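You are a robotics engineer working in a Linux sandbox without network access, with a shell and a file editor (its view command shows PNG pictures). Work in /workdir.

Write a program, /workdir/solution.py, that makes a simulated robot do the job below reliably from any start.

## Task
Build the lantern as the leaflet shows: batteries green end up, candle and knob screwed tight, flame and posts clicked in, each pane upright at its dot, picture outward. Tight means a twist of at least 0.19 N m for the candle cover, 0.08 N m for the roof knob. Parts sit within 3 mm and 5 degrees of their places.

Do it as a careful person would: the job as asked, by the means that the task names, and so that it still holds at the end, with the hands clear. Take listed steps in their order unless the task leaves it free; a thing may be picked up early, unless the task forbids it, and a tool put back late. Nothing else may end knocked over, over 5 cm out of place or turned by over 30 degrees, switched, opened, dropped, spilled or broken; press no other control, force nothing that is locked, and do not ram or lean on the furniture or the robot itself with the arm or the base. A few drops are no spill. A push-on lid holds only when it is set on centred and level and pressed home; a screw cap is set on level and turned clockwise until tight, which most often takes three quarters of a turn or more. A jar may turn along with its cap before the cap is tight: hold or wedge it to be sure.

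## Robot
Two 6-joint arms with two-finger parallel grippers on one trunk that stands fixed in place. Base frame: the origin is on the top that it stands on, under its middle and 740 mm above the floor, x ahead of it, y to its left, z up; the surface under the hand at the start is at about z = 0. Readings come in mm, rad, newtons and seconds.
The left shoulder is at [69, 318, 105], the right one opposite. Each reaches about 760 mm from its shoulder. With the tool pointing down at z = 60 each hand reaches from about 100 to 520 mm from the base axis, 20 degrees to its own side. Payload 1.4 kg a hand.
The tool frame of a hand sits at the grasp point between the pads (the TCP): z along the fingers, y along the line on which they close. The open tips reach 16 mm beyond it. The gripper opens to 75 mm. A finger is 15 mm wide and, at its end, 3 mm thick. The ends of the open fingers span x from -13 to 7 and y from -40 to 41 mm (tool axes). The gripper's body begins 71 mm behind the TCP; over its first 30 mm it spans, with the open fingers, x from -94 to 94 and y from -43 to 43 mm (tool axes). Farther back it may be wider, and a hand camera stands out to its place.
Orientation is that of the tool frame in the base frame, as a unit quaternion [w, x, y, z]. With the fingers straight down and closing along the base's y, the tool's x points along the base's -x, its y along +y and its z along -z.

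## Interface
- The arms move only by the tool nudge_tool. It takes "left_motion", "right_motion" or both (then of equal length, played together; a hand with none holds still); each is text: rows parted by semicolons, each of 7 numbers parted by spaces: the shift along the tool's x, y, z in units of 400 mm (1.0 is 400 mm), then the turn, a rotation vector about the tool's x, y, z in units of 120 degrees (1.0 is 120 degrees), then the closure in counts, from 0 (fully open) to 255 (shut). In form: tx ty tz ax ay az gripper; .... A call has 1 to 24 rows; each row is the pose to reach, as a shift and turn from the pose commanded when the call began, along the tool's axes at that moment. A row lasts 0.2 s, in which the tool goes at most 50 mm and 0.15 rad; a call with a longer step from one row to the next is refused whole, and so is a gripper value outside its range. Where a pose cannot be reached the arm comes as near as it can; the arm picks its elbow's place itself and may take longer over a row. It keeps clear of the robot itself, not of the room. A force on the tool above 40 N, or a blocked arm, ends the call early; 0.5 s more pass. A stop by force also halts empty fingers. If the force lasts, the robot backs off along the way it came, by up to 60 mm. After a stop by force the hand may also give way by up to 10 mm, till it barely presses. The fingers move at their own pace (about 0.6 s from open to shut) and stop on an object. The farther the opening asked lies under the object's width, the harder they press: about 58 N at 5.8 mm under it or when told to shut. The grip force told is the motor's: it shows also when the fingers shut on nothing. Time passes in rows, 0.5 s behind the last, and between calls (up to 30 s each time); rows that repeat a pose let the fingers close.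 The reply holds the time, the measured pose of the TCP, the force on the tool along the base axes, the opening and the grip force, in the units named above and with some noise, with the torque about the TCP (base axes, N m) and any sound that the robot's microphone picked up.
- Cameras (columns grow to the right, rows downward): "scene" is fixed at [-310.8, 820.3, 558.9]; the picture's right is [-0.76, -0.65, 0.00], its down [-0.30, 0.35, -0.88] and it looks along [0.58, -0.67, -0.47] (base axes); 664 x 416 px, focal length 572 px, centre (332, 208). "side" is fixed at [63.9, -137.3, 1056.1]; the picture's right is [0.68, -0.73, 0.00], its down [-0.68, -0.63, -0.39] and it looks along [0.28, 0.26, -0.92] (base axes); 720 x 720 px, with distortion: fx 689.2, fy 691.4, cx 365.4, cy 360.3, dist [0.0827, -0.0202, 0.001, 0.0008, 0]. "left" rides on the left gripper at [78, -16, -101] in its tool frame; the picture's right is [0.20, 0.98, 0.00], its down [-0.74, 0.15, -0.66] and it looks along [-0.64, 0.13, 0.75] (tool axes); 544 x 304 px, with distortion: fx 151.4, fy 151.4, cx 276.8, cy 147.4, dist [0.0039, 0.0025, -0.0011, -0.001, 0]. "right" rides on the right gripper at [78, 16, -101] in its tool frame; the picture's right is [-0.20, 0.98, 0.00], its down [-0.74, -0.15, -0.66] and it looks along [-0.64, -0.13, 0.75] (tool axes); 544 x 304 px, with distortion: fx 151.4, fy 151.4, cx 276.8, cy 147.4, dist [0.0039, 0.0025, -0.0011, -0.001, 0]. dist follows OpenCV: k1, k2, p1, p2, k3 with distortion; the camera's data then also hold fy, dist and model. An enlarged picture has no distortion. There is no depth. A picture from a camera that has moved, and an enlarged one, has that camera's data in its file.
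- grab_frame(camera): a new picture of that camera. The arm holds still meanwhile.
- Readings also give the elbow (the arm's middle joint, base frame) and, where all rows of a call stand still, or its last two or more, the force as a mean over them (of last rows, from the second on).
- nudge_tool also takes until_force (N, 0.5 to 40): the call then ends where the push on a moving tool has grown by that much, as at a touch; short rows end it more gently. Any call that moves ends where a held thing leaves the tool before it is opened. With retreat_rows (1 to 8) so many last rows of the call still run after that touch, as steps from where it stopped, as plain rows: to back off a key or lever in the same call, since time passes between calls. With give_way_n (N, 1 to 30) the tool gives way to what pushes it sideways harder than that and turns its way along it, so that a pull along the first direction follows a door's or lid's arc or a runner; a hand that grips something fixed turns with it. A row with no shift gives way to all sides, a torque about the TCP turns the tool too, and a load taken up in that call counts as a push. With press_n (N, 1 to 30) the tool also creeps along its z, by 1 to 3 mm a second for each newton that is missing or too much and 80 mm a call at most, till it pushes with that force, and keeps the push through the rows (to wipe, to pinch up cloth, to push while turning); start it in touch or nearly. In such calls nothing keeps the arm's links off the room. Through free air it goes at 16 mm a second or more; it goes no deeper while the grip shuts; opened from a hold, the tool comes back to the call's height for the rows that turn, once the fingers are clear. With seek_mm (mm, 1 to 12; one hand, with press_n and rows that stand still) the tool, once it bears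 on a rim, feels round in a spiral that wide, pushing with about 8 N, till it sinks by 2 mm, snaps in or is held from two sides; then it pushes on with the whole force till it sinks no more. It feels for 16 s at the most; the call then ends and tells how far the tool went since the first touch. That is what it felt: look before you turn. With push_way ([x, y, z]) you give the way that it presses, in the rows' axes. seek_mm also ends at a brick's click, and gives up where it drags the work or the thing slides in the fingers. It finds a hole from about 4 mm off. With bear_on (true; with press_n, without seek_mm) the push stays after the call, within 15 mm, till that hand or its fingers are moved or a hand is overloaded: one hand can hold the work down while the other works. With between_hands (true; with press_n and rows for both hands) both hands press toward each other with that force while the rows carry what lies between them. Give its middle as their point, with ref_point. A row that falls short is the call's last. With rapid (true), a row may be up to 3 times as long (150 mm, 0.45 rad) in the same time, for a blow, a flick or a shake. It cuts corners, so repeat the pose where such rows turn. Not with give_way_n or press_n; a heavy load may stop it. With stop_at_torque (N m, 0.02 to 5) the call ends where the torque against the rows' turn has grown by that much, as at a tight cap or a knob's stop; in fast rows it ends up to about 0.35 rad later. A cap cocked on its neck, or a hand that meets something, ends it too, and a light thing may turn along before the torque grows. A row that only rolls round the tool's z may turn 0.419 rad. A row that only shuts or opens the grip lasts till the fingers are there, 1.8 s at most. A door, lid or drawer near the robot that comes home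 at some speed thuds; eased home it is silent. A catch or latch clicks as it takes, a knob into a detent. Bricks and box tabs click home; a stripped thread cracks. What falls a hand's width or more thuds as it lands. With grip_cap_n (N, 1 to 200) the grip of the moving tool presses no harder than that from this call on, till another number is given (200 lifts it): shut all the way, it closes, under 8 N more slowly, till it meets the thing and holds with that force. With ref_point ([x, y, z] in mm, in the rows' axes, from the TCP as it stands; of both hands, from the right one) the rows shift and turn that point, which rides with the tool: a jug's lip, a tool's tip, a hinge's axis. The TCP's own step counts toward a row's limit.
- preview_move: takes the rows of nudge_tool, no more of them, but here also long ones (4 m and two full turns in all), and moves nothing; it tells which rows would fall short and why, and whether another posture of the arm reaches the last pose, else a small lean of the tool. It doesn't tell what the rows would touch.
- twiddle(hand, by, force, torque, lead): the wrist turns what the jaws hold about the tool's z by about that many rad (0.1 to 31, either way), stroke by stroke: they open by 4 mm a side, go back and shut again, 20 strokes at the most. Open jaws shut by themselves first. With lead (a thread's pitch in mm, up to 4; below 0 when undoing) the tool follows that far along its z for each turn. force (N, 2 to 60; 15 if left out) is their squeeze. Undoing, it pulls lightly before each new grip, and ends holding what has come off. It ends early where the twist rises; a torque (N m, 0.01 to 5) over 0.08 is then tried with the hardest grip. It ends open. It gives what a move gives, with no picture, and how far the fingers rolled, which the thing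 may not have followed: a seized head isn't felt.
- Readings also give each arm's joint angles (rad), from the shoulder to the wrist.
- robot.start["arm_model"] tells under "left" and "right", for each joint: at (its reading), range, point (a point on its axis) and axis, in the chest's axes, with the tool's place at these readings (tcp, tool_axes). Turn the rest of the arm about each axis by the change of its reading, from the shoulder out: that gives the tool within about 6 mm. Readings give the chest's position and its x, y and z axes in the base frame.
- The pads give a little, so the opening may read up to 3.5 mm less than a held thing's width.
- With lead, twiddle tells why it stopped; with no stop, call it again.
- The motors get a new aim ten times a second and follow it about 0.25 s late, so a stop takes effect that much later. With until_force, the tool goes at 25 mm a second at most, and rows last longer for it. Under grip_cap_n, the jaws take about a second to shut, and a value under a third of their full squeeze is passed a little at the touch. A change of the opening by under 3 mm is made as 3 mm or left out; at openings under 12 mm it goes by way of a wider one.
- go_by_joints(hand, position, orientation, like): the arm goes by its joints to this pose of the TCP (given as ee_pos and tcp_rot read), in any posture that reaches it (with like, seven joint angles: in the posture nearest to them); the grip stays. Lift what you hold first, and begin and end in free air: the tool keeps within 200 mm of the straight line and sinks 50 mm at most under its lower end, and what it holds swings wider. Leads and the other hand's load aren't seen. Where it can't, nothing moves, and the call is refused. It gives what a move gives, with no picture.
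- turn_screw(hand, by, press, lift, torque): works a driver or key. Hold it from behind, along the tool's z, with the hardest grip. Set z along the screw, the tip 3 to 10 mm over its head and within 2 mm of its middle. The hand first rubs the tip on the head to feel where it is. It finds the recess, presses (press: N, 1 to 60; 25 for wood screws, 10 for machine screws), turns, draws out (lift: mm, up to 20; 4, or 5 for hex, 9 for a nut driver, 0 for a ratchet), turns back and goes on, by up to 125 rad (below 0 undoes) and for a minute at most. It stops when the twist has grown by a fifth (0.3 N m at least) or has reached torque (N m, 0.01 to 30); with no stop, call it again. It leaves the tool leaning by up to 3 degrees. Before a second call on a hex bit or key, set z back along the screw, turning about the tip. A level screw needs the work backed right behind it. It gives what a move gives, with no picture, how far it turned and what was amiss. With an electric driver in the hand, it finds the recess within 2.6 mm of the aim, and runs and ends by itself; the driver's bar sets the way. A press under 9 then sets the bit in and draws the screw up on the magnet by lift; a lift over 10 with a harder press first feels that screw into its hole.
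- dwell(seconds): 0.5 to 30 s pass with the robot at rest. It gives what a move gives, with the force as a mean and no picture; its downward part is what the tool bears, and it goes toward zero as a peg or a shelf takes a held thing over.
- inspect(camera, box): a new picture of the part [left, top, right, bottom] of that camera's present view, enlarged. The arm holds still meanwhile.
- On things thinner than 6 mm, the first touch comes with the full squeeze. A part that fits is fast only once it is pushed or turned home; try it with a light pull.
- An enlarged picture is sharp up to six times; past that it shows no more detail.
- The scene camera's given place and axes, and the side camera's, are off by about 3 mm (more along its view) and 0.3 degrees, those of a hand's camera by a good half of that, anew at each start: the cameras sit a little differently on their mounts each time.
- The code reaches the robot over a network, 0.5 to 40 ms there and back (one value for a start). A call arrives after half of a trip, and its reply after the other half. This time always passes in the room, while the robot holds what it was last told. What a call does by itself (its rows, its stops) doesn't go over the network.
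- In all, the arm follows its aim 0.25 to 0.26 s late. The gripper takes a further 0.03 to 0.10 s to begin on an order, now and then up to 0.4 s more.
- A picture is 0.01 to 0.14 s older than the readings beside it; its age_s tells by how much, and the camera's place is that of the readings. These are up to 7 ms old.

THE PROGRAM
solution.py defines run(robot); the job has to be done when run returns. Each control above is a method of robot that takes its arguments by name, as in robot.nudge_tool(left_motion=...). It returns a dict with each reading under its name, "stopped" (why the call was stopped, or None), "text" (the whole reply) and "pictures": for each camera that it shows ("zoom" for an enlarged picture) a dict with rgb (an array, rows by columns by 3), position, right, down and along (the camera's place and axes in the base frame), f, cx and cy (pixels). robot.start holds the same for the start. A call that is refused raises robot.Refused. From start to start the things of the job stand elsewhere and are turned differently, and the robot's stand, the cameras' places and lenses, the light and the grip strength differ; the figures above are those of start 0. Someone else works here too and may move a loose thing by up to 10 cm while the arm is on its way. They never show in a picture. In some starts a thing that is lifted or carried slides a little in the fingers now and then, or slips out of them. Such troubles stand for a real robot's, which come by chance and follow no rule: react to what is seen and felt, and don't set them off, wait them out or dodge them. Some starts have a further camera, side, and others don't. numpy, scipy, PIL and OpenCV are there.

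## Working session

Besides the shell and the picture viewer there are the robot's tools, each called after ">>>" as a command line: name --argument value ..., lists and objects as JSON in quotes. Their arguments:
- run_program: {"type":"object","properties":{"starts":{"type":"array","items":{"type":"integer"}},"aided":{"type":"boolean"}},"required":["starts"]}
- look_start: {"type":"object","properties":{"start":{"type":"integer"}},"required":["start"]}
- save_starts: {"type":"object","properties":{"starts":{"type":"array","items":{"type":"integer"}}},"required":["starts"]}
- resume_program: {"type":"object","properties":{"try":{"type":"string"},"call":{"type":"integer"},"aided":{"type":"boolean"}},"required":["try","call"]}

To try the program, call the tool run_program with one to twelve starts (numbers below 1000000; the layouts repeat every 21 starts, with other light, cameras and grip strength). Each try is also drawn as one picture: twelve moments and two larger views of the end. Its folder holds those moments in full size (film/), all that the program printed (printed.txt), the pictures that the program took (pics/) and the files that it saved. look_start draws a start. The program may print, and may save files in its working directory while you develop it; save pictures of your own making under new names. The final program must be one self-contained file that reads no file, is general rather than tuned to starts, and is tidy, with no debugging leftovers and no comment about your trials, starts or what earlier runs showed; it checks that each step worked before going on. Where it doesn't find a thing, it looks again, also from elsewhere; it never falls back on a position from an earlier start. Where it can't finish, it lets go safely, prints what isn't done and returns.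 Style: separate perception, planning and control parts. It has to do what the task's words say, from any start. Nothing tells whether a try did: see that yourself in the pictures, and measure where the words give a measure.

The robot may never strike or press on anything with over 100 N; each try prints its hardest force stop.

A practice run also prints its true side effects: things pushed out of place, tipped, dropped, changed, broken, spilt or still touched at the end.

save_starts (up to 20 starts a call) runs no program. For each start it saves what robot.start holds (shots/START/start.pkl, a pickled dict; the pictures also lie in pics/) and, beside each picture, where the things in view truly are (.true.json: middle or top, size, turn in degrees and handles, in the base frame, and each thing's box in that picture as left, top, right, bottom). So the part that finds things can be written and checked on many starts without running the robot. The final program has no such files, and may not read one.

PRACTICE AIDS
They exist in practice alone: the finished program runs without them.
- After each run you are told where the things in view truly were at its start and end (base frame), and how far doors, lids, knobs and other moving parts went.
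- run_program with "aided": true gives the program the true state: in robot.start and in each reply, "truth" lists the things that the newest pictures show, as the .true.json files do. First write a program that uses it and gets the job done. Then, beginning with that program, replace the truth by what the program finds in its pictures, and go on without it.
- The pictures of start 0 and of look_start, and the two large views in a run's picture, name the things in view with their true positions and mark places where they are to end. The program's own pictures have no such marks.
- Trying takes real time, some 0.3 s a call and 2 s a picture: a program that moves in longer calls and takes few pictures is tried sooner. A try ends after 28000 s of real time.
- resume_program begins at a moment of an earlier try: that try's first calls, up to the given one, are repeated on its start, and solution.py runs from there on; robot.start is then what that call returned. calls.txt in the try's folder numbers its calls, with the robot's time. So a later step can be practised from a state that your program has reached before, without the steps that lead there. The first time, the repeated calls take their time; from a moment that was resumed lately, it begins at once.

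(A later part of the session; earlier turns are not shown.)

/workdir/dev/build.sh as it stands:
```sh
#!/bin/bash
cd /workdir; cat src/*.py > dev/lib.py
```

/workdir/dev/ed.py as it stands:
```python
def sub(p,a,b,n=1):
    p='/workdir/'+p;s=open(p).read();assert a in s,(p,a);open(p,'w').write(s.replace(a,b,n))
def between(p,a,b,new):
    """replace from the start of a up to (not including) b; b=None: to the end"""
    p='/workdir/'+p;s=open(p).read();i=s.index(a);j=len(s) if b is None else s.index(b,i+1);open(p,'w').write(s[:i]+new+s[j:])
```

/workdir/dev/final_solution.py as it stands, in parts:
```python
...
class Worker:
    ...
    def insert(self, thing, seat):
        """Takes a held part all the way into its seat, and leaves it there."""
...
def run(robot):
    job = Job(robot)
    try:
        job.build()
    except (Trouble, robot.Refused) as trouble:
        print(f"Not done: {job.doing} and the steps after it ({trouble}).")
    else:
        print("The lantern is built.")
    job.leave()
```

```bash
cd /workdir && cat src/d_robot.py src/j_control.py src/l_scout.py
```

```text
# ============================================================================
# Models: the robot
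# ============================================================================

HANDS = ("left", "right")
OTHER = {"left": "right", "right": "left"}
SIDE = {"left": 1, "right": -1}
JOINT_LOW = vec(-2.5, -1.54, 0.035, -1.536, -1.536, -2.059)
JOINT_HIGH = vec(2.5, 2.06, 3.05, 1.536, 1.536, 2.059)
JOINT_STIFFNESS = vec(80, 80, 80, 10, 10, 10)
FULL_OPENING = 75.0
DOWNWARD = pose(np.diag([-1.0, 1.0, -1.0]))
WRIST_TO_TCP = vec(44, 0, 166.3)
# For each joint: the step that leads to it, its axis, its sense and its angle at a reading of zero.
JOINTS = ((shift(), 2, 1, 0), (shift(20, 0, 105), 1, 1, 0), (shift(0, 0, 264), 1, 1, -math.pi / 2),
          (shift(245, 0, 60), 1, 1, -math.pi / 2), (shift(0, 0, -74), 0, -1, 0), (shift(), 2, -1, 0))
FLANGE = DOWNWARD @ shift(*WRIST_TO_TCP)

# The robot's mast and mounting plates, and the wall; and the room that is kept out of until the table has been seen.
FIXTURES = [Solid(np.vstack([ring(56, 0), ring(56, 75)])), Solid(np.vstack([ring(36, 0), ring(36, 900)])),
            Solid(box_corners((10, 112), (200, 400), (0, 4))), Solid(box_corners((10, 112), (-400, -200), (0, 4))),
            Solid(box_corners((705, 900), (-1200, 1200), (0, 900)))]
UNSEEN = [Solid(box_corners((130, 900), (-1200, 1200), (0, 165))),
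          Solid(np.vstack([box_corners((515, 900), (-1200, 1200), (0,)), box_corners((650, 900), (-1200, 1200), (300,))]))]


def arm_foot(hand):
    return shift(60, 300 * SIDE[hand], 0)


def joints_of(hand, reading):
    """The six joint angles of a reading, counted alike for both arms and refined by the finer reading of the pose."""
    j, mirror = reading[hand + "_joint angles"], -SIDE[hand]
    q = vec(mirror * j[0], j[1], j[3], j[4], mirror * (j[5] - math.pi / 2), mirror * j[6])
    T, told = tool_pose(arm_foot(hand), q), Rotation.from_quat(np.roll(reading[hand + "_tcp_rot"], -1)).as_matrix()
    weight = 1 / vec(0.1, 0.1, 0.1, 7e-4, 7e-4, 7e-4)
    J = weight[:, None] * (adjoint(shift(*-T[:3, 3])) @ joint_screws(arm_foot(hand), q)[0])
    miss = weight * np.concatenate([reading[hand + "_ee_pos"] - T[:3, 3], rotvec_of(told @ T[:3, :3].T)])
    return q + np.clip(np.linalg.solve(J.T @ J + np.eye(6) / 6e-4 ** 2, J.T @ miss), -0.002, 0.002)


def link_frames(foot, Q):
    """For a stack of postures: the frames after each joint, and the tool's."""
    frames, T = [], foot
    for k, (step, axis, sense, zero) in enumerate(JOINTS):
        T = T @ step @ turns(axis, sense * Q[:, k] + zero)
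        frames.append(T)
    return frames + [T @ FLANGE]


def tool_pose(foot, q):
    return link_frames(foot, q[None])[-1][0]


def postures(foot, tools):
    """The joint angles for a stack of tool poses; NaN where the arm is too short."""
    tools = inverse(foot) @ np.reshape(tools, (-1, 4, 4))
    R = tools[:, :3, :3]
    wrist = tools[:, :3, 3] - R @ WRIST_TO_TCP
    swing = np.arctan2(wrist[:, 1], wrist[:, 0])
    M = turns(2, -swing)[:, :3, :3] @ R @ DOWNWARD[:3, :3]
    pitch = np.arctan2(M[:, 0, 2], M[:, 2, 2])
    out = np.hypot(wrist[:, 0], wrist[:, 1]) + 74 * np.sin(pitch) - 20
    up = wrist[:, 2] + 74 * np.cos(pitch) - 105
    forearm = math.hypot(245, 60)
    cosine = (out ** 2 + up ** 2 - 264 ** 2 - forearm ** 2) / (2 * 264 * forearm)
    bend = np.arccos(np.where(np.abs(cosine) < 1, cosine, np.nan))
    shoulder = np.arctan2(out, up) - np.arctan2(forearm * np.sin(bend), 264 + forearm * np.cos(bend))
    elbow = bend + math.atan2(60, 245)
    return np.column_stack([swing, shoulder, elbow, pitch + math.pi - shoulder - elbow,
                            np.arcsin(np.clip(M[:, 1, 2], -1, 1)), -np.arctan2(M[:, 1, 0], M[:, 1, 1])])


def eased_postures(foot, tools, error):
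    """As postures; but where the wrist cannot bend far enough or the arm is too short, the fingers lean outward about the TCP."""
    tools = np.reshape(tools, (-1, 4, 4)).copy()
    Q = postures(foot, tools)
    for _ in range(10):
        excess = np.where(Q[:, 2] > 0.44, Q[:, 3] - error[3] - JOINT_HIGH[3] + 0.04, 0.02)
        some = excess > 0.002
        if not some.any():
            break
        plane = (foot @ turns(2, Q[some, 0]))[:, :3, :3]
        tools[some, :3, :3] = plane @ turns(1, -excess[some])[:, :3, :3] @ plane.transpose(0, 2, 1) @ tools[some, :3, :3]
        Q[some] = postures(foot, tools[some])
    return Q


def joint_screws(foot, q):
    """The twist of each joint in the base frame, as columns; and the weight's torque on each, in N m."""
    frames = np.array(link_frames(foot, q[None]))[:, 0]
    axes = np.array([sense * frames[k, :3, axis] for k, (_, axis, sense, _) in enumerate(JOINTS)])
    screws = np.hstack([np.cross(frames[:6, :3, 3], axes), axes])
    torque = np.zeros(6)
    for last, mass, point in ((2, 1.5, frames[2, :3, 3]), (3, 1.0, frames[3, :3, 3]), (6, 1.0, apply(frames[6], (-40, 0, -100)))):
        torque[:last] += (screws[:last, 2] + np.cross(axes[:last], point)[:, 2]) * mass * 9.81e-3
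    return screws.T, torque


def bends(foot, Q, points, newtons):
    """For a stack of postures: how far the command has to lead the soft joints to push down at a point."""
    torques = [sense * (np.cross(points - T[:, :3, 3], -newtons * UP) * T[:, :3, axis]).sum(1)
               for T, (_, axis, sense, _) in zip(link_frames(foot, Q), JOINTS)]
    return np.column_stack(torques) / 1000 / JOINT_STIFFNESS


def finger_back(z):
    return np.interp(z, (-55, -47, -37, 16), (-96, -96, -57, -5))


def finger_thickness(z):
    return np.interp(z, (-45, -14, 16), (22, 7.5, 3))


def finger_shape(side, front=7.0, tip=16.0, t0=2.25, t1=7.3, z1=-13.1, t2=21.0, back=-4.6, back2=-50.3, in0=0.0, in2=1.5):
    """One finger, with its inner face at y = 0."""
    s = Shape()
    for levels in ((16, -14), (-14, -37, -45, -55)):
        s.body([(x, side * y, z) for z in levels for x in (7, finger_back(z)) for y in (0, finger_thickness(z))])
    faces = ("finger", "finger")
    for (ta, za), (tb, zb) in (((t0, tip - 1), (t1, z1)), ((t1, z1), (t2, -45))):
        s.line(vec(front, side * ta, za), vec(front, side * tb, zb), [(1, 0, 0), (0, side, 0)], faces, 12)
    s.line(vec(back, side * in0, tip), vec(back2, side * in2, -30), [(0, -side, 0), (-1, 0, 1)], faces, 20)
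    return s


FINGER_KINDS = {side: Kind("finger", finger_shape(side), skin=1.0) for side in (-1, 1)}
PALM = [Solid(box_corners((-98, 7), (-41, 41), (-83, -55)))]


def pad_point(bite):
    """The point in the tool's frame that lies this far inside both long edges of the fingers."""
    return vec(7 - bite, 0, 28 - 2.414 * bite)


def hand_balls(hand, opening):
    """Balls (x, y, z, radius) in the tool's frame that fill the hand; the fingers' come first."""
    balls = []
    for z in (14.3, 9.5, 4, -2, -9, -17, -27, -38, -47):
        r = finger_thickness(z) / 2 + 0.2
        count = int((7 - finger_back(z)) / max(5.5, 1.7 * r)) + 1
        balls += [(x, side * (opening / 2 + r), z, r) for x in np.linspace(7 - r, finger_back(z) + r, count) for side in (-1, 1)]
    balls += [(x, y, -68, 16) for x in (-84, -59, -33, -7) for y in (-27, 0, 27)]
    balls += [(-84, 0, -94, 17), (87, -18 * SIDE[hand], -111, 20), (55, -12 * SIDE[hand], -116, 14), (20, -6 * SIDE[hand], -120, 14)]
    balls += [(-44, 0, z, 33) for z in (-105, -138, -170)]
    return np.array(balls)


# Balls that fill the links, by the frame that carries them.
LINK_BALLS = {
    0: np.array([(0, 0, 14, 40), (0, 0, 48, 39), (15, 0, 101, 55)], float),
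    1: np.array([(0, 0, z, r) for z, r in ((52, 41), (80, 31), (108, 30), (140, 34), (175, 38), (212, 44), (264, 54))], float),
    2: np.array([(-25, 0, 30, 44), (25, 0, 45, 46)] + [(x, 0, 60, 43) for x in (70, 115, 160, 205, 245)], float),
    3: np.array([(35, 0, -28, 38), (45, 0, -74, 38), (75, 0, -74, 38)], float),
}
COARSE_BALLS = 7 + sum(len(balls) for balls in LINK_BALLS.values())


def arm_balls(foot, Q, tool_balls):
    """For a stack of postures: the balls' centres, and their radii. The links' balls come last."""
    frames = link_frames(foot, Q)
    groups = [(frames[6], tool_balls)] + [(frames[k], LINK_BALLS[k]) for k in (3, 2, 1, 0)]
    centres = [balls[:, :3] @ T[:, :3, :3].transpose(0, 2, 1) + T[:, None, :3, 3] for T, balls in groups]
    return np.concatenate(centres, axis=1), np.concatenate([balls[:, 3] for _, balls in groups])


# ============================================================================
# Control: moving the arms
# ============================================================================

class Trouble(Exception):
    """A step did not go as it should."""

    mended = False


class Lost(Trouble):
    """A thing is not where it was believed to be."""

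    def __init__(self, thing):
        super().__init__(f"lost sight of the {thing.kind.name}")
        self.thing = thing


class Dropped(Lost):
    """A thing has slipped out of the fingers."""


def quaternion_of(T):
    x, y, z, w = Rotation.from_matrix(T[:3, :3]).as_quat()
    return [w, x, y, z]


class Arms:
    """Sends motions, given in true poses and postures, and keeps the belief's readings up to date."""

    def __init__(self, robot, belief):
        self.robot, self.belief = robot, belief
        self.reply, self.clicks = robot.start, 0
        self.aim = {hand: belief.q[hand].copy() for hand in HANDS}
        self.sag = {hand: np.zeros(6) for hand in HANDS}
        self.closure = {hand: 0 for hand in HANDS}
        self.adrift = {hand: True for hand in HANDS}

    def _take(self, reply, approach=None):
        self.reply = reply
        self.belief.read(reply, approach)
        self.clicks += any(sound in reply["text"].partition("heard")[2] for sound in ("snap", "click"))
        return reply

    def play(self, hand, aims, closure=None):
        """Plays rows of read postures, with more between them where they lie far apart. Tells why it stopped early, or None."""
        closure, steps = self.closure[hand] if closure is None else closure, [self.aim[hand]]
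        for aim in np.clip(aims, JOINT_LOW + 0.004, JOINT_HIGH - 0.004):
            count = math.ceil(max(gap_between(*link_frames(arm_foot(hand), np.array([steps[-1], aim]))[-1]) / vec(47, 0.143)))
            steps += list(np.linspace(steps[-1], aim, count + 2 if count > 1 else 2)[1:])
        for at in range(1, len(steps), 24):
            chunk = np.array(steps[at:at + 24])
            back = inverse(tool_pose(arm_foot(hand), self.aim[hand]))
            rows = ["%.6f %.6f %.6f %.6f %.6f %.6f %d" % (*twist_of(back @ T) / np.repeat([400, 120 * DEG], 3), closure)
                    for T in link_frames(arm_foot(hand), chunk)[-1]]
            reply = self.robot.nudge_tool(**{hand + "_motion": "; ".join(rows)})
            trail = np.vstack([self.belief.q[hand], chunk])
            apart = np.abs(trail - chunk[-1]) > 0.012
            last = len(trail) - 1 - np.argmax(apart[::-1], axis=0)
            came = np.where(apart.any(0), trail[last, np.arange(6)], self.belief.q[hand])
            self._take(reply, None if reply["stopped"] else {hand: came})
            self.closure[hand], self.aim[hand] = closure, chunk[-1]
            stopped = reply["stopped"] or ("out of reach" if "out of reach" in reply["text"] else None)
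            if stopped:
                self.aim[hand], self.adrift[hand] = self.belief.q[hand].copy(), True
            if "the robot's body" in reply["text"]:
                self.belief.wariness = min(self.belief.wariness + 2.5, 10)
            self.feel_loads()
            if stopped:
                return stopped
        return None

    def feel_loads(self):
        """Makes sure that the fingers still stand on what they are believed to hold."""
        for hand in HANDS:
            held = self.belief.held(hand)
            if held and self.closure[hand] == 255 and self.belief.opening[hand] < max(held.kind.width - 7, 0.25):
                raise Dropped(held)

    def anchor(self, hand):
        """Makes the commanded pose known again, in free air, after the robot has changed it by itself."""
        if self.adrift[hand]:
            q = np.clip(self.belief.q[hand], JOINT_LOW + 0.02, JOINT_HIGH - 0.02)
            T = tool_pose(arm_foot(hand), q)
            try:
                self._take(self.robot.go_by_joints(hand=hand, position=T[:3, 3].tolist(), orientation=quaternion_of(T)))
            except self.robot.Refused:
                pass
            self.aim[hand], self.adrift[hand] = q, False

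    def paced(self, hand, path, pace=1.0):
        """Rows along straight joins of read postures, easing in and out and slowing at corners."""
        rows = []
        for a, b in zip(path, path[1:]):
            tools = link_frames(arm_foot(hand), np.linspace(a, b, 9))[-1]
            need = max(max(d / 44, turn / 0.135) for d, turn in (gap_between(A, B) for A, B in zip(tools, tools[1:]))) * 8
            need = max(need, np.abs(b - a).max() / 0.17) / pace
            speeds = np.ones(1) if need < 0.5 else np.concatenate([[0.55], np.ones(max(math.ceil(need - 0.95), 0)), [0.4]])
            rows += [a + share * (b - a) for share in np.cumsum(speeds) / speeds.sum()]
        return rows

    def follow(self, hand, path, closure=None, pace=1.0):
        """Goes from where the arm is through these true postures."""
        aims = [self.aim[hand]] + [self.belief.reading_for(hand, q) + self.sag[hand] for q in path]
        stopped = self.play(hand, self.paced(hand, aims, pace), closure)
        if stopped:
            raise Trouble(f"the {hand} arm was stopped on its way: {stopped}")

    def go(self, hand, goal, opening=None, margin=26.0, room=None):
        """Goes round all obstacles to a true posture."""
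        belief = self.belief
        if opening is None and travel(belief.posture(hand), goal) < 1:
            return
        widest = max(belief.opening[hand], opening or 0)
        for share in (1.0, 0.6, 0.3):
            path = route(room or Room(belief, hand, widest), belief.posture(hand), goal, margin * share)
            if path is not None:
                self.anchor(hand)
                return self.follow(hand, path[1:], None if opening is None else closure_for(opening), 0.5 + share / 2)
        raise Trouble(f"no free way for the {hand} arm")

    def postures_for(self, hand, tools):
        Q = eased_postures(self.belief.foot(hand), tools, self.belief.joint_error(hand))
        if np.isnan(Q).any():
            raise Trouble(f"out of the {hand} arm's reach")
        return Q

    def aims_for(self, hand, tools):
        return np.array([self.belief.reading_for(hand, q) for q in self.postures_for(hand, tools)]) + self.sag[hand]

    def line(self, hand, *goals, step=14.0, kept=0.0):
        """Moves the tool straight through true poses, by so many mm a row; each joint's command keeps up to so much of its lead."""
        self.anchor(hand)
        tools = [self.belief.frame(hand)]
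        for goal in goals:
            distance, angle = gap_between(tools[-1], goal)
            count = max(1, math.ceil(max(distance / step, angle / 0.1)))
            tools += [blend(tools[-1], goal, (k + 1) / count) for k in range(count)]
        lead = self.aim[hand] - self.belief.q[hand] - self.sag[hand]
        kept = np.clip(lead, -kept, kept)
        return self.play(hand, self.aims_for(hand, tools[1:]) + np.linspace(lead, kept, len(tools))[1:])

    def creep(self, hand, *goals, step=1.5):
        """A short, exact move from free air: the joints are taken to lag after it as they do before it."""
        return self.line(hand, *goals, step=step, kept=0.012)

    def hover(self, hand, *goals, step=14.0):
        """Moves straight through free air."""
        stopped = self.line(hand, *goals, step=step)
        if stopped == "out of reach" and gap_between(self.belief.frame(hand), goals[-1])[0] < 8:
            return
        if stopped:
            raise Trouble(f"the {hand} hand was stopped: {stopped}")
        self.learn_sag(hand)

    def learn_sag(self, hand):
        """Takes in how far the arm, at rest in free air, stays behind its command beyond what friction explains."""
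        lag = self.aim[hand] - self.belief.q[hand] - self.sag[hand]
        self.sag[hand] = np.clip(self.sag[hand] + lag - 0.8 * np.clip(lag, -0.007, 0.007), -0.04, 0.04)

    def press(self, hand, point, newtons):
        """Pushes down at a point, from where the arm is."""
        self.anchor(hand)
        lead = bends(self.belief.foot(hand), self.belief.posture(hand)[None], point, newtons)[0]
        aim = self.belief.q[hand] + self.sag[hand] + lead
        return self.play(hand, self.paced(hand, [self.aim[hand], aim], 0.25) + [aim])

    def swing(self, hand, tools, point, newtons=0.0):
        """Follows tool poses while pushing down at a point."""
        self.anchor(hand)
        foot = self.belief.foot(hand)
        return self.play(hand, self.aims_for(hand, tools) + bends(foot, self.postures_for(hand, tools), point, newtons))

    def relax(self, hand):
        """Takes the command back to where the arm is."""
        self.anchor(hand)
        self.play(hand, self.paced(hand, [self.aim[hand], self.belief.q[hand] + self.sag[hand]], 0.6))

    def set_opening(self, hand, opening):
        self.play(hand, [self.aim[hand]], closure_for(opening))


def closure_for(opening):
    return int(round(255 * (1 - np.clip(opening / FULL_OPENING, 0, 1))))


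# ============================================================================
# Control: taking the cameras round the table
# ============================================================================

class Scout:
    """Moves the hands' cameras until all things have been found."""

    def __init__(self, belief, eyes, arms):
        self.belief, self.eyes, self.arms = belief, eyes, arms
        self.finder = Finder(belief, eyes)
        self.fixed = [camera for camera in eyes.lenses if camera not in HANDS]
        self.visits = []

    def study_fingers(self, hand):
        points = apply(self.belief.frame(hand), box_corners((-20, 7), (-55, 55), (-30, 16)))
        self.eyes.study(self.eyes.close_up(hand, points, 5), self.belief.fingers[hand].values(), jolts=False)

    def survey(self):
        """Finds the whole kit."""
        belief, arms, finder = self.belief, self.arms, self.finder
        for hand in HANDS:
            arms.anchor(hand)
            arms.follow(hand, [belief.posture(hand) - vec(0, 0.5, 0, 0, 0, 0), REST], closure=0)
        for hand in HANDS:
            for k, posture in enumerate(SURVEY):
                arms.go(hand, posture * vec(SIDE[hand], 1, 1, 1, SIDE[hand], SIDE[hand]), margin=36)
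                finder.scan(self.eyes.panorama(hand))
                if k < 3:
                    self.study_fingers(hand)
            arms.go(hand, REST)
        for camera in self.fixed:
            finder.scan(self.eyes.panorama(camera))
        tried = []
        while finder.missing() and len(tried) < 24:
            doubtful = [t for kind in finder.missing() for t in finder.loose(kind) if not finder.sure(t) and tried.count(t) < 3]
            tried.append(doubtful[0] if doubtful else None)
            self.peek(apply(belief.frame(tried[-1]), tried[-1].kind.middle) if doubtful else self.least_seen())
        if finder.missing():
            raise Trouble("not found: " + ", ".join(kind.name for kind in finder.missing()))
        finder.settle()

    def least_seen(self, centre=None, reach=160.0):
        """The spot that the cameras have seen least of, near a centre or near any known thing."""
        centres = [self.belief.frame(t)[:3, 3] for t in self.finder.loose() if t.kind is not BAR] if centre is None else [centre]
        beyond = np.maximum(cdist(TABLE_SPOTS, centres or [np.zeros(3)]).min(1) - reach, 0)
        best = np.argmin(self.finder.covered + beyond / 120)
        self.finder.covered += 0.5 * (np.linalg.norm(TABLE_SPOTS - TABLE_SPOTS[best], axis=1) < 70)
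        return TABLE_SPOTS[best]

    def go_to_see(self, point, distance, steepness, ignore):
        """Brings a hand's camera to see a point from a side that has not been tried. Tells which hand, if any."""
        belief = self.belief
        earlier = unit(np.reshape([eye for spot, eye in self.visits if norm(spot - point) < 80], (-1, 3)) - point)

        def wish(offsets):
            lengths, ways = np.linalg.norm(offsets, axis=1), unit(offsets)
            again = np.maximum((ways @ earlier.T).max(1, initial=0) - 0.8, 0)
            return ((lengths - distance) / 90) ** 2 + (np.maximum(steepness - ways[:, 2], 0) / 0.15) ** 2 + 25 * again

        near = "left" if point[1] > 0 else "right"
        for hand in sorted(HANDS, key=lambda h: (belief.held(h) is not None, h != near)):
            goal = viewpoint(self.eyes, hand, [point], wish, Room(belief, hand, other=REST), ignore=ignore, margin=40)
            if goal is not None:
                self.arms.go(OTHER[hand], REST)
                self.arms.go(hand, goal, margin=36)
                self.visits.append((point, self.eyes.eye(hand)[:3, 3]))
                return hand
        return None

    def peek(self, point, reach=0.0):
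        """Scans the table round a point."""
        belief = self.belief
        ignore = [t for t in belief.things if root_of(t).lost or norm(apply(belief.frame(t), t.kind.middle) - point) < 30]
        hand = self.go_to_see(point, 280, 0.72, ignore)
        if hand:
            self.finder.scan(self.eyes.panorama(hand), reach)

    def behold(self, thing):
        """Tells whether a thing shows on its parent, from one of several sides."""
        self.visits = []
        for _ in range(3):
            T = self.belief.frame(thing)
            hand = self.go_to_see(apply(T, thing.kind.middle + 0.3 * thing.kind.high * UP), 200, 0.4, [thing])
            if hand and self.eyes.look([hand], [thing, thing.parent], apply(T, thing.kind.points), 30).get(thing, 0) >= 0.5:
                return True
        return False

    def recover(self, thing):
        """Finds again a thing on the table that has been moved or has fallen."""
        belief, finder = self.belief, self.finder
        last = belief.frame(thing)[:3, 3] * (1, 1, 0) + 10 * UP
        if thing.kind not in QUARRIES:
            raise Trouble(f"the {thing.kind.name} has fallen and cannot be taken up")
        thing.sightings, finder.covered[:], self.visits = [], 0, []
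        belief.jolt(thing)
        for attempt in range(16):
            reach = 135 if attempt < 2 else 260 if attempt < 6 else 900
            if not thing.lost:
                self.peek(apply(belief.frame(thing), thing.kind.middle), reach)
            elif attempt in (2, 6):
                for hand in HANDS:
                    self.arms.go(hand, REST)
                for camera in self.fixed:
                    finder.scan(self.eyes.panorama(camera), reach)
            else:
                self.peek(self.least_seen(last, reach / 2) if attempt else last, reach)
            if not thing.lost and finder.sure(thing):
                return finder.rest(thing)
        thing.lost = True
        raise Trouble(f"the {thing.kind.name} is not to be found")
```

```bash
cd /workdir && python - <<'E'
import sys;sys.path.insert(0,'dev')
from ed import *
sub('src/m_job.py','''    except (Trouble, robot.Refused) as trouble:
        print(f"Not done''','''    except (Trouble, robot.Refused, ValueError, LookupError) as trouble:
        print(f"Not done''')
E
dev/build.sh && python dev/final.py && cp dev/final_solution.py solution.py && md5sum solution.py && grep -n "open(\|pickle\|import " solution.py | head -20 && grep -n "#" solution.py | grep -v "====" | head -60; python -c "
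import numpy as np; print(issubclass(np.linalg.LinAlgError,ValueError))"
```

```text
unused global _ 191
unused global _ 192
3119 lines; longest 140 ; over 140: 0
9e2e53b93217b91e062bc15490569db2  solution.py
7:import contextlib
8:import itertools
9:import math
11:import cv2
12:import numpy as np
13:from scipy.ndimage import distance_transform_edt
14:from scipy.sparse.csgraph import dijkstra
15:from scipy.spatial import ConvexHull
16:from scipy.spatial.distance import cdist
17:from scipy.spatial.transform import Rotation
20:# Geometry
166:# Models: shapes
169:# Log brightness, log red/green and log blue/green against the table top, and their spreads.
351:# Models: the kit
474:# Models: the robot
486:# For each joint: the step that leads to it, its axis, its sense and its angle at a reading of zero.
491:# The robot's mast and mounting plates, and the wall; and the room that is kept out of until the table has been seen.
621:# Balls that fill the links, by the frame that carries them.
640:# Perception: pictures, and fitting models to their edges
872:# Perception: the belief about arms, cameras and things
1107:# Perception: looking at things
1272:# Perception: finding things
1379:    # ---- what is known
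1412:    # ---- sighting known things
1495:    # ---- searching
1661:# Planning: room to move, routes, grips and viewpoints
1666:# Read postures of the left arm from which its camera overlooks the table; the right arm's are their mirror images.
2174:# Control: moving the arms
2361:# Control: handling parts
2380:    # ---- looking
2451:    # ---- taking and letting go
2557:    # ---- seating
2720:    # ---- turning
2816:# Control: taking the cameras round the table
2929:# The job
True
```

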